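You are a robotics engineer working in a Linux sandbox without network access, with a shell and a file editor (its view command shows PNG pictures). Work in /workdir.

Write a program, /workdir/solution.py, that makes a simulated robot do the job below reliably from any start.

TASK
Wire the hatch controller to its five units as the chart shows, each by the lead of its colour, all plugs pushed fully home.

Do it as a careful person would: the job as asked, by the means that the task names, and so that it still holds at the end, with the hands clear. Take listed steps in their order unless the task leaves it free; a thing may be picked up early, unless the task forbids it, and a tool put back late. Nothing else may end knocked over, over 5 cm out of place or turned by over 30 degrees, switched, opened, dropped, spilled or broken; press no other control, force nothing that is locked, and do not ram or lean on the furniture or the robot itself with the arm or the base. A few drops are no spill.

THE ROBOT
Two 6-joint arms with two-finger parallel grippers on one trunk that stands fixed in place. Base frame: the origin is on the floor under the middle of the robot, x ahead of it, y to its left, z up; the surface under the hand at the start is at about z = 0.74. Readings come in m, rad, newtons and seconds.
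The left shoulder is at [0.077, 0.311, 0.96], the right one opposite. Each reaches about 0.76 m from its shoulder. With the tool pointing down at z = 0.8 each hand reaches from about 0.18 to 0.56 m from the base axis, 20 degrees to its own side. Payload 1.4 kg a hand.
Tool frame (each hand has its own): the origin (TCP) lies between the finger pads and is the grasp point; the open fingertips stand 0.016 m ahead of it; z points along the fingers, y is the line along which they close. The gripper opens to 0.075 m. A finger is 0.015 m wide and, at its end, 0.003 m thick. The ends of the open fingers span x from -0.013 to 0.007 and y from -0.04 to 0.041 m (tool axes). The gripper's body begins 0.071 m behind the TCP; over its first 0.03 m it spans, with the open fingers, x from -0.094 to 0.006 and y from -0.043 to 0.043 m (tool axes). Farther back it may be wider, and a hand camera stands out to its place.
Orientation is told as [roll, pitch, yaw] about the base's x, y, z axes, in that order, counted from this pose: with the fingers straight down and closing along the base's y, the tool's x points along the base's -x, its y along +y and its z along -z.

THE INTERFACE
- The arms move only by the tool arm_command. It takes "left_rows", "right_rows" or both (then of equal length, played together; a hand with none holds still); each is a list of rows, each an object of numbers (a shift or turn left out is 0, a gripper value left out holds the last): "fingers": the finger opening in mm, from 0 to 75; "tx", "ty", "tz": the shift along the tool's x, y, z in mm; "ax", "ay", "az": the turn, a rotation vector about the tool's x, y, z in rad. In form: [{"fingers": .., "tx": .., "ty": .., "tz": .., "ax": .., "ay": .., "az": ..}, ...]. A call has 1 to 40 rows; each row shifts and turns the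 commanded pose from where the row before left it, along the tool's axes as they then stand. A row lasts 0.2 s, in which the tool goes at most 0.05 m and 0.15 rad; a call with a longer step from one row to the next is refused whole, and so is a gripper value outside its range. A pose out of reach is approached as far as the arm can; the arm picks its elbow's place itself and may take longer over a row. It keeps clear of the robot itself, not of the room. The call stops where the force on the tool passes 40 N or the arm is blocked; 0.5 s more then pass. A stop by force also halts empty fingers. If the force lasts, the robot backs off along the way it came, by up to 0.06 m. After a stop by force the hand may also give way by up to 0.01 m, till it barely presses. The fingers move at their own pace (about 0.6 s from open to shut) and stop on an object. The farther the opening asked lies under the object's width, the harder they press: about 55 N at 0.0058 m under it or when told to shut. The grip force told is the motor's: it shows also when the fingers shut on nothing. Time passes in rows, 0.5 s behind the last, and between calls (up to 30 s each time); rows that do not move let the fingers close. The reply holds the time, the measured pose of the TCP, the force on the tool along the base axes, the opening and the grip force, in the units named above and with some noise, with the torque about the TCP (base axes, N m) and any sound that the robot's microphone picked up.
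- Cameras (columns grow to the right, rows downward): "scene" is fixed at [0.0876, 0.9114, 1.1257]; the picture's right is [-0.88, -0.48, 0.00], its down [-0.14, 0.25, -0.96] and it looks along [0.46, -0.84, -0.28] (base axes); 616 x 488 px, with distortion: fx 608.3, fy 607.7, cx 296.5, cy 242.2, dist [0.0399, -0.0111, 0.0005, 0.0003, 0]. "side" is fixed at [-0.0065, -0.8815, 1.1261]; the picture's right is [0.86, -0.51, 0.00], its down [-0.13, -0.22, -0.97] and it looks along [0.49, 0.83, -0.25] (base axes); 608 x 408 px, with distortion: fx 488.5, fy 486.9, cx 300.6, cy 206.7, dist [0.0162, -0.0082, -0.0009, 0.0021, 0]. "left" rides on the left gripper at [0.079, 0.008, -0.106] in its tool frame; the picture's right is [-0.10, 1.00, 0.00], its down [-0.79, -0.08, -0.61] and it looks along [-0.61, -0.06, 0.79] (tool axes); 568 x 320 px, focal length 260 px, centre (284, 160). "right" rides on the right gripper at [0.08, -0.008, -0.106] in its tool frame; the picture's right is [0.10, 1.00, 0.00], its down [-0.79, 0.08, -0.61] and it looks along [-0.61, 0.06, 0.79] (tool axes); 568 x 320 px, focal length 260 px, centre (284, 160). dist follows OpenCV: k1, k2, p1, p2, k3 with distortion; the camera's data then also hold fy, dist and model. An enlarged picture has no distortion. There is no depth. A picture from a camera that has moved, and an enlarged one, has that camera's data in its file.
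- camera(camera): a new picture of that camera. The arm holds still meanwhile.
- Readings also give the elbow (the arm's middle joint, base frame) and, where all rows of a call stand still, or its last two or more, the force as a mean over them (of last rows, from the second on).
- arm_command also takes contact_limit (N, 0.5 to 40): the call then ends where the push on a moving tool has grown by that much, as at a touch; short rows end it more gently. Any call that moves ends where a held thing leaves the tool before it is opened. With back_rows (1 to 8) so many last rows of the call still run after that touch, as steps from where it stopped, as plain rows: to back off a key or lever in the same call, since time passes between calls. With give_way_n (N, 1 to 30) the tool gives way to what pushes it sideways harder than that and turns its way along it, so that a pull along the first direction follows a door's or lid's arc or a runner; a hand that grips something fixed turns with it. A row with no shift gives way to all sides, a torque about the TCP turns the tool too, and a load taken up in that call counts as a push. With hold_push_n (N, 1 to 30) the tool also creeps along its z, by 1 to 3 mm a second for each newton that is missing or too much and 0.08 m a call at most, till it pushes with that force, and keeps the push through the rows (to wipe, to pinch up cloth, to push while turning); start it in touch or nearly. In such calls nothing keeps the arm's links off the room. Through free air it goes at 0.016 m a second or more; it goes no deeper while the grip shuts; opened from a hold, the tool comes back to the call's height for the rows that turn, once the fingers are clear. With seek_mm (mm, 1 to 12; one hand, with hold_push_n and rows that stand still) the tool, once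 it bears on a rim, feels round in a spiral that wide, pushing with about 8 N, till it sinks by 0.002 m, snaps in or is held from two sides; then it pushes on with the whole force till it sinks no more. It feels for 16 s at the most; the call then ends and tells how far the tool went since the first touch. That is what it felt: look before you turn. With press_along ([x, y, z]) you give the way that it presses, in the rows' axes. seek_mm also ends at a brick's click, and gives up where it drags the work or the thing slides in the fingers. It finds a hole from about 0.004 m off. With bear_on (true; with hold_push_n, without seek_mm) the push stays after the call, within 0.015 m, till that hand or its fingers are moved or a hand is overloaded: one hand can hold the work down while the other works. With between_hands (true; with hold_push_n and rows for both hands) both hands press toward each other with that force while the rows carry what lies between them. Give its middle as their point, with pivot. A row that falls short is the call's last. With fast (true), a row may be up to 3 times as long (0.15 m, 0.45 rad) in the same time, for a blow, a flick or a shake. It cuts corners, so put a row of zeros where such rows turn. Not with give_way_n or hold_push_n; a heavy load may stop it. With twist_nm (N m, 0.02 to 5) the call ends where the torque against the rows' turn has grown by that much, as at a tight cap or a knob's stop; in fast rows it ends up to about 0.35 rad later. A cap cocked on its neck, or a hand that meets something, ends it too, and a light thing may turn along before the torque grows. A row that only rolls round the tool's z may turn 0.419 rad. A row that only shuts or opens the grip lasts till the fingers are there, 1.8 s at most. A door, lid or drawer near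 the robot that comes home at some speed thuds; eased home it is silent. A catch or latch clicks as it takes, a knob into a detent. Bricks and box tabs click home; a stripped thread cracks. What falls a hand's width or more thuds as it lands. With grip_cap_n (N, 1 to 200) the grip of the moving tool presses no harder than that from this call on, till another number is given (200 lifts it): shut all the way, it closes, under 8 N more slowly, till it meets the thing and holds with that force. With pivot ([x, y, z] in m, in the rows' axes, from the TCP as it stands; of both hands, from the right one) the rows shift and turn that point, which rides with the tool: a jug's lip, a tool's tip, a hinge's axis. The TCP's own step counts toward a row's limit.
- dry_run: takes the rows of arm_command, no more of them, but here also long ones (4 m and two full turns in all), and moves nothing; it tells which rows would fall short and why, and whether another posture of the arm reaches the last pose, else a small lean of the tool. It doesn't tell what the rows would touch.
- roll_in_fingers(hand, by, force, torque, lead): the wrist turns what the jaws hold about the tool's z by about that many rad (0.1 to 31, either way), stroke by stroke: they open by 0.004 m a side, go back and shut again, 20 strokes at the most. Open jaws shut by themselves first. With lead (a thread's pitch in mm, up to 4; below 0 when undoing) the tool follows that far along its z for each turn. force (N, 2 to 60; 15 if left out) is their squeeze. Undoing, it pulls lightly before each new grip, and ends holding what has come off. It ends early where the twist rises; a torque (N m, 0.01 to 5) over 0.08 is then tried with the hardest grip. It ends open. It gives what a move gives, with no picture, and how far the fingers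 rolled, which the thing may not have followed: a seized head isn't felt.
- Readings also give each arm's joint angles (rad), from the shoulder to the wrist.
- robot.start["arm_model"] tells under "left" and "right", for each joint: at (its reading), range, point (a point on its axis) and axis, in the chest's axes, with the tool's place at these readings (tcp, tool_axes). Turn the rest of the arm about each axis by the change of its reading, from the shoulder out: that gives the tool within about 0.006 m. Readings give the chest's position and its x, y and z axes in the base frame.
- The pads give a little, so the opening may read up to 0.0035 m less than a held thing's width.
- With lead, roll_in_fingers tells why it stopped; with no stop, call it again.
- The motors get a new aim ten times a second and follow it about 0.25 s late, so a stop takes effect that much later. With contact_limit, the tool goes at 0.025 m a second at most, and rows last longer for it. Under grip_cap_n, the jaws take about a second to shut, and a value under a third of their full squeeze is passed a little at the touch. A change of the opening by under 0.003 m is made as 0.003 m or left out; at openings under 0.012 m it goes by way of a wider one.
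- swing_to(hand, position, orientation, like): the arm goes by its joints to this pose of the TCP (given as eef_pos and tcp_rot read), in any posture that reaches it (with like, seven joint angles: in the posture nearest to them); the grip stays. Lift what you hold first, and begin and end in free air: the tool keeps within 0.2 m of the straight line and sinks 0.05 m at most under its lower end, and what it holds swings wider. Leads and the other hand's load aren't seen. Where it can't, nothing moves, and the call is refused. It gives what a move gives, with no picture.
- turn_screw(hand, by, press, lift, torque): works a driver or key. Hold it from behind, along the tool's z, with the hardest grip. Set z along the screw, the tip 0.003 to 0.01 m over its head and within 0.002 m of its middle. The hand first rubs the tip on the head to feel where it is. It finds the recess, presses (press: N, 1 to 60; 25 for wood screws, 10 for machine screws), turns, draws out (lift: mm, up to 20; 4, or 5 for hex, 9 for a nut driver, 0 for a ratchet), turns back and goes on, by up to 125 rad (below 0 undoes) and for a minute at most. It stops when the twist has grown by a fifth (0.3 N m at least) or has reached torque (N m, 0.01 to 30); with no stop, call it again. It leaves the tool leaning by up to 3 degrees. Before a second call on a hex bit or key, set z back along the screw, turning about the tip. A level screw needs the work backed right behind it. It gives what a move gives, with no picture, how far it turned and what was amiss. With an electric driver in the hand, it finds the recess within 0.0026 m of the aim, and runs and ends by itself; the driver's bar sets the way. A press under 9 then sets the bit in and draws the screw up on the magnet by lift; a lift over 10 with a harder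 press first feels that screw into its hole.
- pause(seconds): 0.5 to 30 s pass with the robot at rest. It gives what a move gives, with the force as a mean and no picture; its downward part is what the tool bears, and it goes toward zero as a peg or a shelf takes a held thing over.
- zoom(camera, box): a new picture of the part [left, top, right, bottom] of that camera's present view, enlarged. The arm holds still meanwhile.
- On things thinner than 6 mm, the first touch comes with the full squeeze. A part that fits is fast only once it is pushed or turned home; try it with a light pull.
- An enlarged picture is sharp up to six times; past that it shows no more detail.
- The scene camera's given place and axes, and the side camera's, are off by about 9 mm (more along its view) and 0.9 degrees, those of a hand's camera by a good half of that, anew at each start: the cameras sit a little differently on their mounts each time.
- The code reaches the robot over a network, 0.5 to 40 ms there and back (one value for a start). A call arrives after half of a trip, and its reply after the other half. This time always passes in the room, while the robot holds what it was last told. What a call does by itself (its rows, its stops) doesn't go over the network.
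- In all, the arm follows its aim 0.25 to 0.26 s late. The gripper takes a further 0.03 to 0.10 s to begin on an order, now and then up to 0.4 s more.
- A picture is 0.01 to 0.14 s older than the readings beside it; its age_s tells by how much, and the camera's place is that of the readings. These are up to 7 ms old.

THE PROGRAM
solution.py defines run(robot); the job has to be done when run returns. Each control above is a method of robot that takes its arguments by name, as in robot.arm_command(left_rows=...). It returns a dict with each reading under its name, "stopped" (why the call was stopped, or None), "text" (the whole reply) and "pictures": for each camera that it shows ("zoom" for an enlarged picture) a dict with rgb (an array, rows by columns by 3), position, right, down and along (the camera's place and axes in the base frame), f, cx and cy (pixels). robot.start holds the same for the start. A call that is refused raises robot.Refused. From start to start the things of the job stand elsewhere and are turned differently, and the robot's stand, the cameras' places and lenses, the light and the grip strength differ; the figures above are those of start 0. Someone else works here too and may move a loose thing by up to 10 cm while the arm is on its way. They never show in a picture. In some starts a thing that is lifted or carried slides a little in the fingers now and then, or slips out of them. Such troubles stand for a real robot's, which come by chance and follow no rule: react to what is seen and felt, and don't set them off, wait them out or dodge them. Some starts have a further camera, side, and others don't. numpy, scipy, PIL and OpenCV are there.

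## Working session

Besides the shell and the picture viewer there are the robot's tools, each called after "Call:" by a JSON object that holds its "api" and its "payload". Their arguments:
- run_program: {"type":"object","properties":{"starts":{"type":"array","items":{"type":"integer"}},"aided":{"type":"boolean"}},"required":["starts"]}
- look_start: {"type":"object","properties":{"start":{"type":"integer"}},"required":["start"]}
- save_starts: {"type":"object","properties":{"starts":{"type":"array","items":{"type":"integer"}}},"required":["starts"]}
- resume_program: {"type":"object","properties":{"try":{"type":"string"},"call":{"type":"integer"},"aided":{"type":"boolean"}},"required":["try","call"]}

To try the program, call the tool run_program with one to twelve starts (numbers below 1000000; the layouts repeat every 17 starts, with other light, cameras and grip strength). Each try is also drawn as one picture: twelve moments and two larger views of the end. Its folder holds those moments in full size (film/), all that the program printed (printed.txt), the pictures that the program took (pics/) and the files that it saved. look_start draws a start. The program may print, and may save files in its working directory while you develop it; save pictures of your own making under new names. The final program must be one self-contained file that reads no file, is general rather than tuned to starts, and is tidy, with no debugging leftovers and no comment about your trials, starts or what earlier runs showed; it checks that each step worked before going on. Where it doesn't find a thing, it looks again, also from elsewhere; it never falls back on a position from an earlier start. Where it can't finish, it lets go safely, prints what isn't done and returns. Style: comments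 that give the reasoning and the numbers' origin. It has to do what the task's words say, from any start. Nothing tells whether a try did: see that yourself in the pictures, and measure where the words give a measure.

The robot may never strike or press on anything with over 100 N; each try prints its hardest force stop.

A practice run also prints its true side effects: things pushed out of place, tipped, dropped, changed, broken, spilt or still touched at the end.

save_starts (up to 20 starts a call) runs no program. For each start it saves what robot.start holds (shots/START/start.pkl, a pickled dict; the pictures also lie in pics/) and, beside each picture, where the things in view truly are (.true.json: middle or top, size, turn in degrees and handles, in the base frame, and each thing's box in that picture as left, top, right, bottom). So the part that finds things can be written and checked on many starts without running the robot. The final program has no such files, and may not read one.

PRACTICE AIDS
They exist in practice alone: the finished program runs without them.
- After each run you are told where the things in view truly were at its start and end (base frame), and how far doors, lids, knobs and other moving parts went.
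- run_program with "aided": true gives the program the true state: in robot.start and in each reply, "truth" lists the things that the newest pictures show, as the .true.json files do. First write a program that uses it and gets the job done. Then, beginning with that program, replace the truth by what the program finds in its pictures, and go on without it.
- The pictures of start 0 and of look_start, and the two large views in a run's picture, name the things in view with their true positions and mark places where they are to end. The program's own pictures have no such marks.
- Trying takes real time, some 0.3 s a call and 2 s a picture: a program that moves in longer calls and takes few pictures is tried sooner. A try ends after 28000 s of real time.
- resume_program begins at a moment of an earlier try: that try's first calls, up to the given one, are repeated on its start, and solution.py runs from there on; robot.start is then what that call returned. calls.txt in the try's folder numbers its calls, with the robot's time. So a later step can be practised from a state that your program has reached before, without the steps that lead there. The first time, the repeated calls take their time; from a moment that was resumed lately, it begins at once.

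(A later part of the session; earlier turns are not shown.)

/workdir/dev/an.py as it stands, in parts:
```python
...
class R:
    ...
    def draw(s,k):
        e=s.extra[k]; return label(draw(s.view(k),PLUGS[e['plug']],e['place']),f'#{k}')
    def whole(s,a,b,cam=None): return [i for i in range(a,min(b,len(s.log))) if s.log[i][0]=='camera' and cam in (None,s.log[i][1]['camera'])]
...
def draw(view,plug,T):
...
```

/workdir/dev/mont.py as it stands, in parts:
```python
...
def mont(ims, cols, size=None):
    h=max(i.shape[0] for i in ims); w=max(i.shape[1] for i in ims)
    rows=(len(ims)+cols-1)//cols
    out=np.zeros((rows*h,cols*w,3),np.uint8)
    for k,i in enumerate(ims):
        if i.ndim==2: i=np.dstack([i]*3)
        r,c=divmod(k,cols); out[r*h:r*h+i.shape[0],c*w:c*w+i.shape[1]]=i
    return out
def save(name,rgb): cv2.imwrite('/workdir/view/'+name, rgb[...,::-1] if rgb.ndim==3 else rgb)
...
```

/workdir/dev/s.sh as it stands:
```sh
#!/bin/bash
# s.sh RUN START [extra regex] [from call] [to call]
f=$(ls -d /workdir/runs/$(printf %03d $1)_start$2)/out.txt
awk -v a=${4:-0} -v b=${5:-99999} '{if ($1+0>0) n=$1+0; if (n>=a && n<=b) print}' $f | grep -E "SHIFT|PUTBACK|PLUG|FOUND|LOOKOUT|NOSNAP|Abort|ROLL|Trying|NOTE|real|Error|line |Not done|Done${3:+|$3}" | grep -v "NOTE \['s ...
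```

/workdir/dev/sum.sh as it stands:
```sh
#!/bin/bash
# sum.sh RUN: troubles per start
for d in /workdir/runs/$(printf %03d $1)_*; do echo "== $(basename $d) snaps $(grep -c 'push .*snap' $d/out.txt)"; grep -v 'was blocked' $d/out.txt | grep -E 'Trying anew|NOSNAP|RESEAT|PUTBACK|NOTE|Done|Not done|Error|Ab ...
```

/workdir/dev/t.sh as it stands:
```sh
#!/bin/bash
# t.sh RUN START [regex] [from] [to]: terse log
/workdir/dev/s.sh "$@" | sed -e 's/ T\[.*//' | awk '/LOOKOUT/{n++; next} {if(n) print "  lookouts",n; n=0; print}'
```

Call:
{"api": "run_program", "payload": {"starts": [138,139,140,141,142,143,144,146,147,149,151,162], "aided": false}}

```text
start 138: the program ran to its end; ended at 718 s after 901 calls; force stops 0; side effects: none; picture: runs/028_start138/film.png
truly, at the start (base frame, m): red lead middle [0.728, -0.451, 0.743]; red plug middle [0.632, -0.399, 0.746], turned 77.0 degrees; red plug middle [0.619, -0.457, 0.746], turned 77.0 degrees; green lead middle [0.156, -0.27, 0.712]; green plug middle [0.244, -0.209, 0.747], turned -75.0 degrees; green plug middle [0.26, -0.27, 0.746], turned -76.0 degrees; white lead middle [0.293, 0.246, 0.743]; white plug middle [0.401, 0.232, 0.746], turned -113.0 degrees; white plug middle [0.378, 0.177, 0.746], turned -113.0 degrees; yellow lead middle [0.55, 0.412, 0.743]; yellow plug middle [0.442, 0.387, 0.747], turned 119.0 degrees; yellow plug middle [0.471, 0.334, 0.747], turned 119.0 degrees; blue lead middle [0.245, -0.071, 0.742]; blue plug middle [0.351, -0.046, 0.745], turned -93.0 degrees; blue plug middle [0.348, -0.106, 0.745], turned -93.0 degrees; wiring chart middle [0.648, 0.031, 0.873], turned -92.0 degrees
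truly, at the end (base frame, m): red lead middle [0.332, 0.063, 0.757]; red plug middle [0.44, 0.026, 0.778], turned -90.0 degrees; red plug middle [0.44, 0.1, 0.778], turned -90.0 degrees; green lead middle [0.331, 0.075, 0.754]; green plug middle [0.442, 0.172, 0.778], turned -90.0 degrees; green plug middle [0.442, -0.012, 0.778], turned -90.0 degrees; white lead middle [0.339, 0.093, 0.753]; white plug middle [0.44, 0.25, 0.778], turned -89.0 degrees; white plug middle [0.44, -0.05, 0.778], turned -90.0 degrees; yellow lead middle [0.344, -0.142, 0.758]; yellow plug middle [0.441, -0.23, 0.777], turned -91.0 degrees; yellow plug middle [0.441, -0.126, 0.778], turned -91.0 degrees; blue lead middle [0.331, -0.214, 0.752]; blue plug middle [0.439, -0.088, 0.778], turned -90.0 degrees; blue plug middle [0.439, -0.345, 0.778], turned -91.0 degrees

start 139: the program ran to its end; ended at 726 s after 965 calls; force stops 0; side effects: none; picture: runs/028_start139/film.png
truly, at the start (base frame, m): red lead middle [0.504, -0.538, 0.743]; red plug middle [0.438, -0.451, 0.746], turned 54.0 degrees; red plug middle [0.402, -0.499, 0.746], turned 54.0 degrees; green lead middle [0.28, -0.229, 0.742]; green plug middle [0.361, -0.153, 0.746], turned -62.0 degrees; green plug middle [0.389, -0.206, 0.746], turned -62.0 degrees; white lead middle [0.275, 0.243, 0.743]; white plug middle [0.378, 0.21, 0.746], turned -124.0 degrees; white plug middle [0.345, 0.16, 0.746], turned -124.0 degrees; yellow lead middle [0.625, 0.382, 0.743]; yellow plug middle [0.522, 0.424, 0.747], turned 83.0 degrees; yellow plug middle [0.515, 0.365, 0.747], turned 83.0 degrees; blue lead middle [0.296, 0.043, 0.742]; blue plug middle [0.404, 0.06, 0.745], turned -97.0 degrees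; blue plug middle [0.397, 0.0, 0.745], turned -97.0 degrees; wiring chart middle [0.662, -0.053, 0.873], turned -89.0 degrees
truly, at the end (base frame, m): red lead middle [0.332, 0.064, 0.757]; red plug middle [0.44, 0.026, 0.778], turned -90.0 degrees; red plug middle [0.44, 0.1, 0.778], turned -90.0 degrees; green lead middle [0.332, 0.075, 0.754]; green plug middle [0.442, 0.172, 0.778], turned -90.0 degrees; green plug middle [0.442, -0.012, 0.778], turned -90.0 degrees; white lead middle [0.34, 0.096, 0.753]; white plug middle [0.44, 0.25, 0.778], turned -90.0 degrees; white plug middle [0.44, -0.05, 0.778], turned -90.0 degrees; yellow lead middle [0.333, -0.158, 0.756]; yellow plug middle [0.441, -0.23, 0.778], turned -89.0 degrees; yellow plug middle [0.441, -0.126, 0.777], turned -90.0 degrees; blue lead middle [0.335, -0.214, 0.753]; blue plug middle [0.439, -0.088, 0.778], turned -90.0 degrees; blue plug middle [0.439, -0.345, 0.778], turned -90.0 degrees

start 140: the program ran to its end; ended at 690 s after 887 calls; force stops 0; side effects: none; picture: runs/028_start140/film.png
truly, at the start (base frame, m): red lead middle [0.658, -0.345, 0.743]; red plug middle [0.553, -0.375, 0.746], turned 122.0 degrees; red plug middle [0.585, -0.425, 0.746], turned 122.0 degrees; green lead middle [0.246, -0.225, 0.735]; green plug middle [0.351, -0.194, 0.746], turned -89.0 degrees; green plug middle [0.352, -0.252, 0.746], turned -89.0 degrees; white lead middle [0.227, 0.273, 0.731]; white plug middle [0.334, 0.257, 0.746], turned -114.0 degrees; white plug middle [0.31, 0.204, 0.747], turned -113.0 degrees; yellow lead middle [0.726, 0.426, 0.743]; yellow plug middle [0.623, 0.385, 0.747], turned 127.0 degrees; yellow plug middle [0.659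, 0.338, 0.747], turned 127.0 degrees; blue lead middle [0.315, -0.002, 0.742]; blue plug middle [0.423, -0.02, 0.745], turned -115.0 degrees; blue plug middle [0.397, -0.074, 0.745], turned -115.0 degrees; wiring chart middle [0.709, 0.049, 0.873], turned -93.0 degrees
truly, at the end (base frame, m): red lead middle [0.382, 0.117, 0.757]; red plug middle [0.49, 0.076, 0.778], turned -90.0 degrees; red plug middle [0.49, 0.15, 0.778], turned -90.0 degrees; green lead middle [0.381, 0.117, 0.755]; green plug middle [0.492, 0.222, 0.778], turned -90.0 degrees; green plug middle [0.492, 0.038, 0.778], turned -90.0 degrees; white lead middle [0.39, 0.134, 0.754]; white plug middle [0.49, 0.3, 0.778], turned -89.0 degrees; white plug middle [0.49, 0.0, 0.778], turned -90.0 degrees; yellow lead middle [0.399, -0.071, 0.759]; yellow plug middle [0.491, -0.18, 0.778], turned -91.0 degrees; yellow plug middle [0.491, -0.076, 0.778], turned -90.0 degrees; blue lead middle [0.386, -0.164, 0.752]; blue plug middle [0.489, -0.038, 0.778], turned -90.0 degrees; blue plug middle [0.489, -0.295, 0.778], turned -90.0 degrees

start 141: the program ran to its end; ended at 714 s after 932 calls; force stops 0; side effects: none; picture: runs/028_start141/film.png
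truly, at the start (base frame, m): red lead middle [0.697, -0.483, 0.743]; red plug middle [0.633, -0.395, 0.746], turned 52.0 degrees; red plug middle [0.596, -0.442, 0.746], turned 52.0 degrees; green lead middle [0.274, -0.297, 0.742]; green plug middle [0.376, -0.252, 0.746], turned -82.0 degrees; green plug middle [0.385, -0.312, 0.746], turned -82.0 degrees; white lead middle [0.279, 0.227, 0.743]; white plug middle [0.367, 0.294, 0.746], turned -69.0 degrees; white plug middle [0.388, 0.238, 0.746], turned -69.0 degrees; yellow lead middle [0.497, 0.47, 0.743]; yellow plug middle [0.392, 0.434, 0.747], turned 124.0 degrees; yellow plug middle [0.426, 0.385, 0.747], turned 124.0 degrees; blue lead middle [0.296, 0.106, 0.744]; blue plug middle [0.398, 0.125, 0.745], turned -95.0 degrees; blue plug middle [0.401, 0.066, 0.745], turned -91.0 degrees; wiring chart middle [0.662, -0.035, 0.873], turned -91.0 degrees
truly, at the end (base frame, m): red lead middle [0.333, 0.116, 0.758]; red plug middle [0.44, 0.076, 0.778], turned -89.0 degrees; red plug middle [0.44, 0.15, 0.778], turned -90.0 degrees; green lead middle [0.331, 0.121, 0.754]; green plug middle [0.442, 0.222, 0.778], turned -90.0 degrees; green plug middle [0.442, 0.038, 0.778], turned -90.0 degrees; white lead middle [0.339, 0.144, 0.753]; white plug middle [0.44, 0.3, 0.778], turned -89.0 degrees; white plug middle [0.44, 0.0, 0.778], turned -90.0 degrees; yellow lead middle [0.342, -0.093, 0.758]; yellow plug middle [0.441, -0.179, 0.778], turned -92.0 degrees; yellow plug middle [0.441, -0.076, 0.778], turned -91.0 degrees; blue lead middle [0.333, -0.166, 0.754]; blue plug middle [0.439, -0.038, 0.778], turned -90.0 degrees; blue plug middle [0.439, -0.294, 0.778], turned -94.0 degrees

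start 142: the program ran to its end; ended at 612 s after 778 calls; force stops 0; side effects: none; picture: runs/028_start142/film.png
truly, at the start (base frame, m): red lead middle [0.707, -0.451, 0.743]; red plug middle [0.612, -0.397, 0.746], turned 76.0 degrees; red plug middle [0.597, -0.455, 0.746], turned 76.0 degrees; green lead middle [0.286, -0.223, 0.742]; green plug middle [0.376, -0.158, 0.746], turned -69.0 degrees; green plug middle [0.397, -0.214, 0.746], turned -69.0 degrees; white lead middle [0.299, 0.284, 0.743]; white plug middle [0.407, 0.301, 0.746], turned -97.0 degrees; white plug middle [0.4, 0.242, 0.746], turned -97.0 degrees; yellow lead middle [0.734, 0.459, 0.743]; yellow plug middle [0.623, 0.467, 0.747], turned 102.0 degrees; yellow plug middle [0.636, 0.408, 0.747], turned 102.0 degrees; blue lead middle [0.314, -0.076, 0.742]; blue plug middle [0.401, -0.039, 0.745], turned -60.0 degrees; blue plug middle [0.431, -0.091, 0.745], turned -60.0 degrees; wiring chart middle [0.723, 0.023, 0.873], turned -87.0 degrees
truly, at the end (base frame, m): red lead middle [0.382, 0.111, 0.757]; red plug middle [0.49, 0.076, 0.778], turned -90.0 degrees; red plug middle [0.49, 0.15, 0.778], turned -90.0 degrees; green lead middle [0.379, 0.121, 0.754]; green plug middle [0.492, 0.222, 0.778], turned -90.0 degrees; green plug middle [0.492, 0.038, 0.778], turned -90.0 degrees; white lead middle [0.389, 0.148, 0.753]; white plug middle [0.489, 0.299, 0.777], turned -88.0 degrees; white plug middle [0.49, 0.0, 0.778], turned -90.0 degrees; yellow lead middle [0.383, -0.122, 0.755]; yellow plug middle [0.491, -0.18, 0.778], turned -90.0 degrees; yellow plug middle [0.491, -0.076, 0.778], turned -90.0 degrees; blue lead middle [0.386, -0.15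, 0.753]; blue plug middle [0.489, -0.038, 0.778], turned -90.0 degrees; blue plug middle [0.489, -0.295, 0.778], turned -90.0 degrees

start 143: the program ran to its end; ended at 744 s after 964 calls; force stops 0; side effects: none; picture: runs/028_start143/film.png
truly, at the start (base frame, m): red lead middle [0.708, -0.474, 0.743]; red plug middle [0.632, -0.395, 0.746], turned 60.0 degrees; red plug middle [0.602, -0.447, 0.746], turned 60.0 degrees; green lead middle [0.294, -0.176, 0.742]; green plug middle [0.396, -0.129, 0.746], turned -81.0 degrees; green plug middle [0.405, -0.188, 0.746], turned -81.0 degrees; white lead middle [0.278, 0.303, 0.743]; white plug middle [0.385, 0.321, 0.746], turned -96.0 degrees; white plug middle [0.379, 0.261, 0.746], turned -96.0 degrees; yellow lead middle [0.747, 0.363, 0.743]; yellow plug middle [0.664, 0.353, 0.747], turned 85.0 degrees; yellow plug middle [0.659, 0.293, 0.747], turned 85.0 degrees; blue lead middle [0.264, 0.017, 0.742]; blue plug middle [0.372, 0.008, 0.745], turned -111.0 degrees; blue plug middle [0.351, -0.049, 0.745], turned -111.0 degrees; wiring chart middle [0.664, 0.028, 0.873], turned -94.0 degrees
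truly, at the end (base frame, m): red lead middle [0.332, 0.114, 0.757]; red plug middle [0.44, 0.076, 0.778], turned -90.0 degrees; red plug middle [0.44, 0.15, 0.778], turned -90.0 degrees; green lead middle [0.331, 0.124, 0.754]; green plug middle [0.442, 0.222, 0.778], turned -90.0 degrees; green plug middle [0.442, 0.038, 0.778], turned -90.0 degrees; white lead middle [0.339, 0.151, 0.753]; white plug middle [0.44, 0.3, 0.778], turned -90.0 degrees; white plug middle [0.44, 0.0, 0.778], turned -90.0 degrees; yellow lead middle [0.327, -0.122, 0.755]; yellow plug middle [0.441, -0.18, 0.778], turned -90.0 degrees; yellow plug middle [0.441, -0.076, 0.778], turned -90.0 degrees; blue lead middle [0.335, -0.165, 0.753]; blue plug middle [0.439, -0.038, 0.778], turned -90.0 degrees; blue plug middle [0.439, -0.295, 0.778], turned -90.0 degrees

start 144: the program ran to its end; ended at 683 s after 919 calls; force stops 0; side effects: none; picture: runs/028_start144/film.png
truly, at the start (base frame, m): red lead middle [0.734, -0.316, 0.743]; red plug middle [0.625, -0.319, 0.746], turned 108.0 degrees; red plug middle [0.643, -0.376, 0.746], turned 108.0 degrees; green lead middle [0.221, -0.184, 0.741]; green plug middle [0.329, -0.16, 0.746], turned -93.0 degrees; green plug middle [0.326, -0.219, 0.746], turned -93.0 degrees; white lead middle [0.289, 0.19, 0.743]; white plug middle [0.375, 0.19, 0.746], turned -73.0 degrees; white plug middle [0.392, 0.133, 0.746], turned -73.0 degrees; yellow lead middle [0.53, 0.457, 0.743]; yellow plug middle [0.442, 0.49, 0.747], turned 55.0 degrees; yellow plug middle [0.407, 0.441, 0.747], turned 55.0 degrees; blue lead middle [0.233, 0.033, 0.742]; blue plug middle [0.339, 0.057, 0.745], turned -93.0 degrees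; blue plug middle [0.336, -0.002, 0.745], turned -93.0 degrees; wiring chart middle [0.642, 0.082, 0.873], turned -90.0 degrees
truly, at the end (base frame, m): red lead middle [0.331, 0.159, 0.757]; red plug middle [0.44, 0.126, 0.778], turned -90.0 degrees; red plug middle [0.44, 0.2, 0.778], turned -90.0 degrees; green lead middle [0.33, 0.178, 0.754]; green plug middle [0.442, 0.272, 0.778], turned -90.0 degrees; green plug middle [0.442, 0.088, 0.778], turned -90.0 degrees; white lead middle [0.338, 0.209, 0.753]; white plug middle [0.44, 0.35, 0.778], turned -89.0 degrees; white plug middle [0.44, 0.05, 0.778], turned -90.0 degrees; yellow lead middle [0.321, -0.09, 0.754]; yellow plug middle [0.441, -0.13, 0.778], turned -90.0 degrees; yellow plug middle [0.441, -0.026, 0.778], turned -91.0 degrees; blue lead middle [0.336, -0.107, 0.753]; blue plug middle [0.439, 0.012, 0.778], turned -90.0 degrees; blue plug middle [0.439, -0.245, 0.778], turned -90.0 degrees

start 146: the program ran to its end; ended at 662 s after 836 calls; force stops 0; side effects: none; picture: runs/028_start146/film.png
truly, at the start (base frame, m): red lead middle [0.688, -0.248, 0.743]; red plug middle [0.574, -0.211, 0.746], turned 102.0 degrees; red plug middle [0.586, -0.269, 0.746], turned 101.0 degrees; green lead middle [0.27, -0.187, 0.742]; green plug middle [0.381, -0.179, 0.746], turned -102.0 degrees; green plug middle [0.369, -0.237, 0.746], turned -102.0 degrees; white lead middle [0.295, 0.379, 0.743]; white plug middle [0.401, 0.353, 0.746], turned -120.0 degrees; white plug middle [0.372, 0.301, 0.746], turned -120.0 degrees; yellow lead middle [0.619, 0.459, 0.743]; yellow plug middle [0.51, 0.479, 0.747], turned 95.0 degrees; yellow plug middle [0.515,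 0.419, 0.747], turned 95.0 degrees; blue lead middle [0.297, 0.008, 0.742]; blue plug middle [0.403, -0.013, 0.745], turned -117.0 degrees; blue plug middle [0.376, -0.066, 0.745], turned -117.0 degrees; wiring chart middle [0.666, 0.048, 0.873], turned -90.0 degrees
truly, at the end (base frame, m): red lead middle [0.334, 0.191, 0.755]; red plug middle [0.44, 0.126, 0.778], turned -90.0 degrees; red plug middle [0.44, 0.2, 0.778], turned -90.0 degrees; green lead middle [0.331, 0.176, 0.754]; green plug middle [0.442, 0.272, 0.778], turned -90.0 degrees; green plug middle [0.442, 0.088, 0.778], turned -90.0 degrees; white lead middle [0.339, 0.199, 0.753]; white plug middle [0.44, 0.35, 0.778], turned -89.0 degrees; white plug middle [0.44, 0.05, 0.778], turned -90.0 degrees; yellow lead middle [0.331, -0.062, 0.755]; yellow plug middle [0.441, -0.13, 0.778], turned -90.0 degrees; yellow plug middle [0.441, -0.026, 0.778], turned -90.0 degrees; blue lead middle [0.335, -0.116, 0.753]; blue plug middle [0.439, 0.012, 0.778], turned -90.0 degrees; blue plug middle [0.439, -0.245, 0.778], turned -90.0 degrees

start 147: the program ran to its end; ended at 837 s after 1080 calls; force stops 0; side effects: none; picture: runs/028_start147/film.png
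truly, at the start (base frame, m): red lead middle [0.559, -0.415, 0.743]; red plug middle [0.451, -0.402, 0.746], turned 99.0 degrees; red plug middle [0.46, -0.461, 0.746], turned 99.0 degrees; green lead middle [0.15, -0.187, 0.714]; green plug middle [0.249, -0.147, 0.747], turned -86.0 degrees; green plug middle [0.254, -0.208, 0.746], turned -86.0 degrees; white lead middle [0.301, 0.16, 0.743]; white plug middle [0.409, 0.189, 0.746], turned -90.0 degrees; white plug middle [0.405, 0.126, 0.746], turned -93.0 degrees; yellow lead middle [0.719, 0.285, 0.743]; yellow plug middle [0.63, 0.351, 0.747], turned 69.0 degrees; yellow plug middle [0.608, 0.295, 0.747], turned 69.0 degrees; blue lead middle [0.296, -0.033, 0.742]; blue plug middle [0.403, -0.018, 0.745], turned -97.0 degrees; blue plug middle [0.392, -0.076, 0.745], turned -99.0 degrees; wiring chart middle [0.672, -0.093, 0.873], turned -88.0 degrees
truly, at the end (base frame, m): red lead middle [0.332, 0.112, 0.757]; red plug middle [0.44, 0.076, 0.778], turned -90.0 degrees; red plug middle [0.44, 0.15, 0.778], turned -90.0 degrees; green lead middle [0.332, 0.124, 0.755]; green plug middle [0.442, 0.222, 0.778], turned -90.0 degrees; green plug middle [0.442, 0.038, 0.778], turned -90.0 degrees; white lead middle [0.339, 0.146, 0.753]; white plug middle [0.44, 0.3, 0.778], turned -89.0 degrees; white plug middle [0.44, 0.0, 0.778], turned -90.0 degrees; yellow lead middle [0.333, -0.121, 0.755]; yellow plug middle [0.441, -0.18, 0.778], turned -90.0 degrees; yellow plug middle [0.441, -0.076, 0.778], turned -90.0 degrees; blue lead middle [0.336, -0.162, 0.753]; blue plug middle [0.439, -0.038, 0.778], turned -90.0 degrees; blue plug middle [0.439, -0.295, 0.778], turned -90.0 degrees

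start 149: the program ran to its end; ended at 653 s after 871 calls; force stops 0; side effects: none; picture: runs/028_start149/film.png
truly, at the start (base frame, m): red lead middle [0.685, -0.455, 0.743]; red plug middle [0.588, -0.405, 0.746], turned 79.0 degrees; red plug middle [0.576, -0.464, 0.746], turned 79.0 degrees; green lead middle [0.256, -0.265, 0.739]; green plug middle [0.347, -0.202, 0.746], turned -71.0 degrees; green plug middle [0.367, -0.257, 0.746], turned -71.0 degrees; white lead middle [0.294, 0.267, 0.743]; white plug middle [0.403, 0.253, 0.746], turned -113.0 degrees; white plug middle [0.379, 0.198, 0.746], turned -113.0 degrees; yellow lead middle [0.702, 0.438, 0.743]; yellow plug middle [0.593, 0.416, 0.747], turned 117.0 degrees; yellow plug middle [0.62, 0.363, 0.747], turned 117.0 degrees; blue lead middle [0.348, 0.038, 0.742]; blue plug middle [0.436, 0.102, 0.745], turned -70.0 degrees; blue plug middle [0.457, 0.046, 0.745], turned -70.0 degrees
truly, at the end (base frame, m): red lead middle [0.384, 0.117, 0.757]; red plug middle [0.49, 0.076, 0.778], turned -90.0 degrees; red plug middle [0.49, 0.15, 0.778], turned -90.0 degrees; green lead middle [0.38, 0.119, 0.754]; green plug middle [0.492, 0.222, 0.778], turned -89.0 degrees; green plug middle [0.492, 0.038, 0.778], turned -90.0 degrees; white lead middle [0.389, 0.147, 0.753]; white plug middle [0.49, 0.3, 0.778], turned -89.0 degrees; white plug middle [0.49, 0.0, 0.778], turned -90.0 degrees; yellow lead middle [0.391, -0.099, 0.758]; yellow plug middle [0.491, -0.18, 0.778], turned -90.0 degrees; yellow plug middle [0.491, -0.076, 0.777], turned -90.0 degrees; blue lead middle [0.383, -0.168, 0.754]; blue plug middle [0.489, -0.038, 0.778], turned -90.0 degrees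; blue plug middle [0.489, -0.295, 0.778], turned -90.0 degrees

start 151: the program ran to its end; ended at 641 s after 820 calls; force stops 0; side effects: none; picture: runs/028_start151/film.png
truly, at the start (base frame, m): red lead middle [0.542, -0.585, 0.743]; red plug middle [0.46, -0.513, 0.746], turned 65.0 degrees; red plug middle [0.434, -0.567, 0.746], turned 65.0 degrees; green lead middle [0.269, -0.417, 0.742]; green plug middle [0.336, -0.328, 0.746], turned -53.0 degrees; green plug middle [0.372, -0.376, 0.746], turned -53.0 degrees; white lead middle [0.253, 0.165, 0.743]; white plug middle [0.358, 0.135, 0.746], turned -122.0 degrees; white plug middle [0.327, 0.084, 0.746], turned -122.0 degrees; yellow lead middle [0.689, 0.24, 0.743]; yellow plug middle [0.599, 0.304, 0.747], turned 70.0 degrees; yellow plug middle [0.578, 0.248, 0.747], turned 70.0 degrees; blue lead middle [0.267, -0.136, 0.742]; blue plug middle [0.375, -0.13, 0.745], turned -103.0 degrees; blue plug middle [0.362, -0.189, 0.745], turned -103.0 degrees; wiring chart middle [0.662, -0.133, 0.873], turned -92.0 degrees
truly, at the end (base frame, m): red lead middle [0.331, 0.013, 0.757]; red plug middle [0.44, -0.024, 0.778], turned -90.0 degrees; red plug middle [0.44, 0.05, 0.778], turned -90.0 degrees; green lead middle [0.331, 0.014, 0.754]; green plug middle [0.442, 0.122, 0.778], turned -90.0 degrees; green plug middle [0.442, -0.062, 0.778], turned -90.0 degrees; white lead middle [0.341, 0.032, 0.754]; white plug middle [0.44, 0.2, 0.778], turned -89.0 degrees; white plug middle [0.44, -0.1, 0.778], turned -90.0 degrees; yellow lead middle [0.345, -0.18, 0.758]; yellow plug middle [0.441, -0.28, 0.778], turned -91.0 degrees; yellow plug middle [0.441,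 -0.176, 0.777], turned -90.0 degrees; blue lead middle [0.337, -0.263, 0.753]; blue plug middle [0.439, -0.138, 0.778], turned -90.0 degrees; blue plug middle [0.439, -0.395, 0.778], turned -90.0 degrees

start 162: the program ran to its end; ended at 614 s after 757 calls; force stops 0; side effects: none; picture: runs/028_start162/film.png
truly, at the start (base frame, m): red lead middle [0.641, -0.381, 0.743]; red plug middle [0.546, -0.326, 0.746], turned 76.0 degrees; red plug middle [0.531, -0.384, 0.746], turned 76.0 degrees; green lead middle [0.304, -0.195, 0.742]; green plug middle [0.411, -0.162, 0.746], turned -88.0 degrees; green plug middle [0.412, -0.221, 0.746], turned -88.0 degrees; white lead middle [0.281, 0.35, 0.743]; white plug middle [0.388, 0.332, 0.746], turned -115.0 degrees; white plug middle [0.363, 0.278, 0.746], turned -115.0 degrees; yellow lead middle [0.741, 0.422, 0.743]; yellow plug middle [0.634, 0.451, 0.747], turned 91.0 degrees; yellow plug middle [0.635, 0.391, 0.747], turned 91.0 degrees; blue lead middle [0.295, 0.098, 0.742]; blue plug middle [0.4, 0.067, 0.745], turned -122.0 degrees; blue plug middle [0.368, 0.016, 0.745], turned -122.0 degrees; wiring chart middle [0.651, 0.095, 0.873], turned -86.0 degrees
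truly, at the end (base frame, m): red lead middle [0.335, 0.219, 0.756]; red plug middle [0.44, 0.176, 0.778], turned -90.0 degrees; red plug middle [0.439, 0.25, 0.778], turned -90.0 degrees; green lead middle [0.331, 0.227, 0.754]; green plug middle [0.442, 0.322, 0.778], turned -90.0 degrees; green plug middle [0.442, 0.138, 0.778], turned -90.0 degrees; white lead middle [0.34, 0.245, 0.753]; white plug middle [0.44, 0.4, 0.778], turned -89.0 degrees; white plug middle [0.44, 0.1, 0.778], turned -90.0 degrees; yellow lead middle [0.344, 0.009, 0.758]; yellow plug middle [0.441, -0.08, 0.778], turned -90.0 degrees; yellow plug middle [0.441, 0.024, 0.778], turned -90.0 degrees; blue lead middle [0.334, -0.065, 0.754]; blue plug middle [0.439, 0.062, 0.778], turned -90.0 degrees; blue plug middle [0.439, -0.195, 0.778], turned -90.0 degrees
```

```bash
cd /workdir; dev/sum.sh 28
```

```text
== 028_start138 snaps 10
 704   536 NOSNAP 24 -1.11  
== 028_start139 snaps 10
713 Trying anew: the yellow plug has slid too far in the fingers.
 713   512 PUTBACK (d57 u76 0°) -> (d75 u80 0°) 0.00 
878 Trying anew: the fingers get no clean hold of the red plug.
== 028_start140 snaps 10
== 028_start141 snaps 10
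== 028_start142 snaps 10
== 028_start143 snaps 10
== 028_start144 snaps 10
654 Trying anew: the yellow plug has slid too far in the fingers.
 654   456 PUTBACK (d49 u81 -3°) -> (d60 u95 0°) 0.00 
== 028_start146 snaps 10
628 Trying anew: the fingers get no clean hold of the red plug.
== 028_start147 snaps 10
 286   189 NOSNAP 24 -5.41  
 289   193 NOSNAP 28 -5.43  
 294   197 NOSNAP 32 -6.98  
294 Trying anew: the white plug sticks in LAMP.
 296   199 PUTBACK (d23 u-299 -2°) -> (d60 u-294 0°) 0.00 
496 Trying anew: the fingers get no clean hold of the green plug.
 886   665 NOSNAP 24 -1.52  
== 028_start149 snaps 10
== 028_start151 snaps 10
741 Trying anew: the fingers get no clean hold of the red plug.
== 028_start162 snaps 10
```

```bash
cd /workdir && cp -r parts dev/parts_028; dev/t.sh 28 139 . 680 716 | cut -c1-110;  dev/t.sh 28 144 . 630 656 | cut -c1-110; for s in 141:READER 142:LAMP 162:MOTOR; do dev/t.sh 28 ${s%:*} "(seated|enter) ${s#*:}" | cut -c1-130; done; grep -h "held yellow" runs/028_*/out.txt | awk '{print}' | sed 's/[][]/ /g' | awk '{printf "%s ", $9} END{print ""}';  grep -h "held yellow" runs/023_*/out.txt | sed 's/[][]/ /g' | awk '{printf "%s ", $9} END{print ""}'; dev/t.sh 28 147 . 262 345 | cut -c1-130
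```

```text
 681 485 seated SCREEN [ 0.49 -0.18 -0.16 0.17 0.64 0.8 ] 1.00 132 #82
 690 490 recognise yellow [0.3 0.17 0.74] 0.99 0.99 99 #83
 695 490 FOUND yellow (d165 u-225 98°)0.99 
 695 490 PLUG port 5 yellow right (d165 u-225 98°) F35 b16 
 700 496 close yellow 0.93 125 [ 4.14 -0.1 3.54 0.58 -0.7 -0.22] #84
 700 496 hold F35 b14 {14: 0.04, 16: 0.08, 19: 0.14, 22: 0.21} 
 703 498 close yellow 0.92 111 [-0.04 0.09 0.6 0.55 0.26 -0.12] #85
 703 498 gaps 39.00 11.00 
 704 500 down [-0.54 1.9 0.13] 
 706 502 width -1.00 
 706 502 CENTRE 0 
 713 512 held yellow [-9.34 0.22 -0.15 0.06 1.83 1.12] 0.77 85 16.00 #86
 ! the yellow plug has slid too far in the fingers.
 713 512 PUTBACK (d57 u76 0°) -> (d75 u80 0°) 0.00 
 633 443 enter port 5 [0. 0.] [-3.11 1.1 1.07] [19.26 0.93 9.06] [19.35 0.98 9.36] 
 637 446 held yellow [-0.42 -0.05 -0.13 -0.62 -1.91 -0.35] 0.23 25 16.10 #79
 650 454 enter port 5 [-0.38 -0.37] [-2.55 -0.85 0.32] [19.09 1.74 6.93] [19.2 1.79 7.01] 
 654 456 held yellow [-13.59 0.49 -2.3 -1.46 6.93 2.88] 0.62 68 15.80 #80
 ! the yellow plug has slid too far in the fingers.
 654 456 PUTBACK (d49 u81 -3°) -> (d60 u95 0°) 0.00 
 76 52 FOUND blue (d54 u-123 -2°)1.00 (d52 u-64 2°)1.00 
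 92 52 FOUND white (d86 u-292 24°)1.00 (d64 u-237 24°)0.99 
 104 52 FOUND green (d70 u311 10°)1.00 (d79 u252 10°)1.00 
 116 52 FOUND blue (d54 u-124 -2°)1.00 (d52 u-65 2°)1.00 
 116 52 SHIFT blue left (d52 u-65 2°) -> (d90 u95 0°) 0.01 F10 b14 
 150 82 FOUND blue (d56 u-117 41°)1.00 (d90 u98 -14°)1.00 
 150 82 PLUG port 4 blue right (d56 u-117 41°) F35 b16 
 204 120 FOUND white (d86 u-293 24°)1.00 (d64 u-237 24°)1.00 
 204 120 PLUG LAMP white left (d86 u-293 24°) F35 b16 
 263 159 FOUND white (d64 u-237 24°)1.00 
 263 159 PLUG port 3 white left (d64 u-237 24°) F35 b16 
 316 197 FOUND green (d70 u311 10°)1.00 (d79 u251 10°)1.00 
 316 197 SHIFT green right (d79 u251 10°) -> (d105 u-219 59°) 0.018 F35 b14 
 353 228 FOUND green (d105 u-217 62°)0.92 (d82 u140 -64°)1.00 
 353 228 PLUG SENSOR green left (d105 u-217 62°) F35 b16 
 405 266 FOUND green (d89 u136 -72°)0.99 
 405 266 PLUG port 2 green left (d89 u136 -72°) F35 b16 
 456 305 FOUND blue (d87 u91 -16°)1.00 
 456 305 PLUG READER blue right (d87 u91 -16°) F35 b16 
 486 329 enter READER [0. 0.] [-1.57 -0.51 0.57] [ 0.69 -0.91 -1.69] [ 0.75 -0.89 -1.65] 
 503 340 enter READER [ 0.18 -0.2 ] [-2.58 -0.15 -0.5 ] [2.05 1.54 0.08] [3.86 1.86 0.03] 
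 512 348 seated READER [-0.44 0.24 0.03 -0.17 0.22 -3.32] 1.00 121 #56
 527 352 FOUND yellow (d26 u-385 -143°)1.00 (d60 u-435 -143°)1.00 
 527 352 SHIFT yellow left (d60 u-435 -143°) -> (d90 u140 -120°) 0.127 B0 b14 
 563 397 FOUND yellow (d105 u-301 97°)0.98 (d89 u134 -103°)0.91 
 563 397 SHIFT yellow right (d89 u134 -103°) -> (d105 u185 -50°) 0.012 B10 b14 
 595 424 FOUND yellow (d115 u-284 108°)0.99 (d110 u168 -89°)0.89 
 595 424 PLUG SCREEN yellow right (d110 u168 -89°) F35 b16 skew24 
 664 475 FOUND yellow (d135 u-236 108°)1.00 
 664 475 PLUG port 5 yellow right (d135 u-236 108°) F35 b16 skew-12 
 735 535 FOUND red (d-140 u443 145°)1.00 (d-176 u396 145°)1.00 
 735 535 SHIFT red right (d-140 u443 145°) -> (d105 u-69 130°) 0.274 B20 b14 skew12 
 769 578 FOUND red (d104 u-67 89°)0.94 (d119 u311 -78°)0.95 
 769 578 SHIFT red left (d104 u-67 89°) -> (d90 u-144 50°) 0.016 B10 b14 
 801 603 FOUND red (d91 u-141 72°)1.00 (d150 u280 -105°)0.91 
 801 603 PLUG MOTOR red left (d91 u-141 72°) F35 b16 
 853 643 FOUND red (d162 u148 -85°)1.00 
 853 643 PLUG port 1 red left (d162 u148 -85°) F35 b16 
 920 703 seated READER [-0.18 0.17 -0.1 0.19 -0.09 -3.54] 1.00 152 #108
Done: all ten plugs are seen to be home.
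real 1425 cpu 58
 75 50 FOUND blue (d101 u40 29°)1.00 (d71 u92 29°)1.00 
 75 50 PLUG port 4 blue right (d101 u40 29°) F35 b16 
  lookouts 1
 144 96 FOUND white (d103 u-240 -7°)0.98 (d97 u-303 -7°)1.00 
 144 96 PLUG LAMP white left (d97 u-303 -7°) F35 b16 
 175 118 enter LAMP [0. 0.] [-2.67 1.12 1.42] [ 0.21 -1.01 -3.13] [ 0.32 -1.04 -3.07] 
 192 129 enter LAMP [-0.39 -0.5 ] [-3.78 0.01 0.26] [ 2.88 -0.52 -0.54] [ 4.89 -0.54 -0.6 ] 
 199 136 seated LAMP [-0.59 0. 0.08 0.05 -0.9 1.37] 0.80 85 #20
 218 140 FOUND white (d103 u-240 -6°)0.95 
 218 140 PLUG port 3 white left (d103 u-240 -6°) F35 b16 
 271 178 FOUND green (d107 u212 19°)1.00 (d128 u156 19°)1.00 
 271 178 PLUG SENSOR green left (d128 u156 19°) F35 b16 skew-12 
 358 244 FOUND green (d131 u155 -90°)0.98 
 358 244 PLUG port 2 green left (d131 u155 -90°) F35 b16 
 410 285 FOUND blue (d56 u91 -14°)0.95 
 410 285 PLUG READER blue right (d56 u91 -14°) F35 b16 
 464 321 FOUND yellow (d-120 u-466 -169°)1.00 (d-132 u-407 -169°)0.98 
 464 321 SHIFT yellow left (d-120 u-466 -169°) -> (d120 u65 -140°) 0.299 B28 b14 
 500 369 FOUND yellow (d133 u-295 72°)0.98 (d114 u71 -79°)0.97 
 500 369 PLUG SCREEN yellow right (d114 u71 -79°) F35 b16 skew12 
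 555 412 FOUND yellow (d170 u-114 91°)0.98 
 555 412 PLUG port 5 yellow right (d170 u-114 91°) F35 b16 
 619 463 FOUND red (d-94 u454 165°)1.00 (d-108 u396 165°)1.00 
 619 463 SHIFT red right (d-94 u454 165°) -> (d105 u-69 140°) 0.319 B20 b14 
 654 506 FOUND red (d94 u-78 84°)1.00 (d124 u288 -93°)0.94 
 654 506 PLUG MOTOR red left (d94 u-78 84°) F35 b16 skew-24 
 705 544 FOUND red (d152 u233 -105°)0.99 
 705 544 PLUG port 1 red left (d152 u233 -105°) F35 b16 skew12 
 760 600 seated LAMP [-1.44 0.06 -0.04 0. -0.69 1.69] 0.70 88 #90
Done: all ten plugs are seen to be home.
real 1158 cpu 46
 79 55 FOUND blue (d85 u84 -33°)1.00 (d53 u33 -33°)1.00 
 79 55 PLUG port 4 blue left (d53 u33 -33°) F35 b16 
  lookouts 1
 142 100 FOUND white (d90 u-177 -26°)0.96 (d66 u-234 -26°)0.99 
 142 100 PLUG LAMP white left (d66 u-234 -26°) F35 b16 
 196 134 FOUND white (d90 u-177 -26°)0.96 
 196 134 PLUG port 3 white left (d90 u-177 -26°) F35 b16 
 249 171 FOUND green (d43 u320 0°)1.00 (d44 u260 0°)1.00 
 249 171 PLUG SENSOR green left (d44 u260 0°) F35 b16 
 305 216 FOUND green (d80 u129 -70°)1.00 
 305 216 PLUG port 2 green left (d80 u129 -70°) F35 b16 
 356 255 FOUND blue (d85 u80 -26°)1.00 
 356 255 PLUG READER blue right (d85 u80 -26°) F35 b16 
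 425 303 FOUND yellow (d-179 u-349 178°)0.85 (d-180 u-290 179°)0.95 
 425 303 SHIFT yellow left (d-179 u-349 178°) -> (d105 u110 -130°) 0.175 B35 b14 skew-12 
 464 356 FOUND yellow (d113 u-302 87°)1.00 (d105 u118 -94°)1.00 
 464 356 PLUG SCREEN yellow left (d105 u118 -94°) F35 b16 
 532 408 FOUND yellow (d140 u-235 108°)1.00 
 532 408 PLUG port 5 yellow left (d140 u-235 108°) F35 b16 
  lookouts 1
 595 464 FOUND red (d-75 u483 164°)1.00 (d-94 u425 164°)1.00 
 595 464 SHIFT red right (d-75 u483 164°) -> (d120 u-39 130°) 0.401 B0 b14 skew-24 
 629 506 FOUND red (d109 u-32 91°)0.90 (d94 u322 -72°)0.96 
 629 506 PLUG MOTOR red left (d109 u-32 91°) F35 b16 skew-24 
 660 536 enter MOTOR [0. 0.] [-2.18 0.37 1.27] [ 2.84 -0. -0.23] [ 5.48 0.02 -0.23] 
 669 543 seated MOTOR [ 0.25 -0.07 -0.02 -0.05 -0.23 0.1 ] 1.00 111 #67
 683 548 FOUND red (d160 u162 -92°)0.98 
 683 548 PLUG port 1 red left (d160 u162 -92°) F35 b16 
 743 599 seated MOTOR [-0.39 -0. -0.15 0.15 -0.02 0.19] 1.00 138 #83
Done: all ten plugs are seen to be home.
real 1142 cpu 45
-3.13 0.64 0.14 1.83 -0.82 0.05 1.23 -2.35 0.02 5.9 -9.82 -0.81 2.21 0.28 0.46 2.66 1.46 -1.91 6.93 0.78 0.26 -0.23 0.6 0.92 -1.59 1.51 0.51 0.56 -0.04 0.07 -2.58 
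0.5 0.06 1. 4.51 -0.68 0.17 -0.76 0.47 -1.23 -0.11 0.25 -5.75 -0.78 0.62 -2.73 -0.12 -1.14 4.14 0.57 3.75 -0.04 -0.14 -0.21 -1.35 0.09 0.07 
 266 175 enter LAMP [-1.57 0.15] [-2.4 -2.2 -0.63] [ 3.97 -1.14 -1.02] [ 4.35 -1.23 -0.78] 
 270 177 held white [-0.01 -0. -0.1 0.04 0.08 -0.07] 0.59 41 11.20 #22
 283 186 enter LAMP [-0.02 3.37] [-3.35 1.96 3.02] [4.2 0.73 3.03] [4.61 0.64 3.17] 
 286 189 NOSNAP 24 -5.41 
 289 193 NOSNAP 28 -5.43 
 294 197 NOSNAP 32 -6.98 
 ! the white plug sticks in LAMP.
 296 199 PUTBACK (d23 u-299 -2°) -> (d60 u-294 0°) 0.00 
 312 212 recognise white [0.4 0.28 0.74] 0.98 0.98 115 #23
 313 212 recognise white [ 0.2 -0.11 0.74] 0.36 0.36 37 #24
 314 212 recognise white [0.41 0.12 0.74] 0.85 0.85 84 #25
 320 212 recognise white [ 0.17 -0.28 0.74] 0.34 0.34 41 #26
 321 212 recognise white [ 0.2 -0.19 0.74] 0.41 0.41 47 #27
 322 212 recognise white [ 0.17 -0.06 0.74] 0.36 0.36 32 #28
 323 212 recognise white [ 0.18 -0. 0.74] 0.44 0.44 40 #29
 323 212 FOUND white (d58 u-293 0°)0.98 (d47 u-127 -36°)0.85 
 323 212 PLUG LAMP white left (d58 u-293 0°) F35 b16 
 328 219 close white 0.99 103 [-0.82 0.54 0.33 0.04 -0.18 -0.13] #30
 328 219 hold F35 b16 {14: 0.0, 16: 0.0, 19: 0.0, 22: 0.0} 
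 332 220 close white 0.98 88 [-0.14 0.04 -0.05 -0.07 0.03 0.1 ] #31
 332 220 gaps 39.00 39.00 
 333 222 down [-2.29 0.46 -0.08] 
 335 224 width -1.80 
 341 228 held white [ 0.03 -0.21 0.53 0.03 -0.92 -0.39] 0.47 37 11.20 #32
```

```bash
cd /workdir && dev/t.sh 28 144 'PLUG|hold|gaps|down|width|CENTRE|DRAWN|held|enter' 590 656 | cut -c1-110; dev/t.sh 28 147 'PLUG|hold|gaps|down|width|CENTRE|DRAWN|held|enter|push' 160 360 | cut -c1-110; dev/py <<'E'
r=R(28,144); ims=[r.draw(k) for k in (77,78,79,80)]
r=R(28,139); ims+=[r.draw(k) for k in (85,86)]+[r.im(i) for i in r.whole(706,713)]
r=R(28,147); ims+=[r.draw(k) for k in (17,22)]
save('a.png',mont(ims,3))
E
```

```text
 601 411 FOUND yellow (d164 u-231 71°)0.97 
 601 411 PLUG port 5 yellow right (d164 u-231 71°) F35 b16 
 606 418 hold F35 b16 {14: 0.17, 16: 0.2, 19: 0.23, 22: 0.27} 
 610 421 gaps 39.00 5.00 
 611 423 down [-0.13 2.12 1.26] 
 613 425 width -0.60 
 613 425 CENTRE 0 
 620 435 held yellow [ 0.71 -0.38 0.25 -0.26 1.46 0.72] 0.16 17 16.10 #78
 633 443 enter port 5 [0. 0.] [-3.11 1.1 1.07] [19.26 0.93 9.06] [19.35 0.98 9.36] 
 637 446 held yellow [-0.42 -0.05 -0.13 -0.62 -1.91 -0.35] 0.23 25 16.10 #79
 650 454 enter port 5 [-0.38 -0.37] [-2.55 -0.85 0.32] [19.09 1.74 6.93] [19.2 1.79 7.01] 
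 654 456 held yellow [-13.59 0.49 -2.3 -1.46 6.93 2.88] 0.62 68 15.80 #80
 ! the yellow plug has slid too far in the fingers.
 654 456 PUTBACK (d49 u81 -3°) -> (d60 u95 0°) 0.00 
 164 115 enter LAMP [0. 0.] [-0.83 1.9 1.67] [ 2.44 0.77 -1.74] [ 2.5 0.76 -1.62] 
 168 117 held white [ 0.46 -0.02 -0.03 0.01 0.03 -0.07] 0.57 39 11.20 #16
 181 125 enter LAMP [-0.66 -0.58] [-2.69 -1.32 -0.11] [ 2.73 -0.2 -2.66] [ 2.92 -0.24 -2.43] 
 185 127 held white [ 0.42 -0.04 0.05 0.01 -0.23 -0.08] 0.55 38 11.20 #17
 198 135 enter LAMP [-0.2 -0.54] [-3.9 0.42 -0.79] [ 3.04 -0.23 -2.47] [ 2.96 -0.18 -2.33] 
 202 137 held white [ 0.6 -0.02 -0.11 0.06 0.35 0.12] 0.59 41 11.20 #18
 215 145 enter LAMP [-0.35 1.23] [-3.56 0.74 0.17] [ 3.74 1.04 -0.91] [ 3.81 1.1 -0.82] 
 219 147 held white [ 0.47 -0.01 -0.03 0.04 0.02 0.05] 0.58 40 11.20 #19
 232 155 enter LAMP [-0.61 -1.3 ] [-3.74 -1.25 -2.31] [ 3.95 -0.78 -1.84] [ 4.06 -0.8 -1.7 ] 
 236 157 held white [-0.03 -0.02 0.02 0.02 -0.08 -0.06] 0.59 41 11.20 #20
 249 166 enter LAMP [1.03 0.48] [-3.56 1.77 0.95] [ 3.94 2.97 -0.56] [ 4.04 2.94 -0.53] 
 253 168 held white [ 0.28 0. -0.05 -0.02 0.07 0.15] 0.59 41 11.20 #21
 266 175 enter LAMP [-1.57 0.15] [-2.4 -2.2 -0.63] [ 3.97 -1.14 -1.02] [ 4.35 -1.23 -0.78] 
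 270 177 held white [-0.01 -0. -0.1 0.04 0.08 -0.07] 0.59 41 11.20 #22
 283 186 enter LAMP [-0.02 3.37] [-3.35 1.96 3.02] [4.2 0.73 3.03] [4.61 0.64 3.17] 
 286 189 NOSNAP 24 -5.41 
 289 193 NOSNAP 28 -5.43 
 294 197 NOSNAP 32 -6.98 
 ! the white plug sticks in LAMP.
 296 199 PUTBACK (d23 u-299 -2°) -> (d60 u-294 0°) 0.00 
 323 212 FOUND white (d58 u-293 0°)0.98 (d47 u-127 -36°)0.85 
 323 212 PLUG LAMP white left (d58 u-293 0°) F35 b16 
 328 219 hold F35 b16 {14: 0.0, 16: 0.0, 19: 0.0, 22: 0.0} 
 332 220 gaps 39.00 39.00 
 333 222 down [-2.29 0.46 -0.08] 
 335 224 width -1.80 
 341 228 held white [ 0.03 -0.21 0.53 0.03 -0.92 -0.39] 0.47 37 11.20 #32
 354 237 enter LAMP [0. 0.] [-3.41 -0.17 1.36] [1.11 0.29 0.65] [3.41 0.35 0.71] 
 357 241 push 24 0.00 snap 
```

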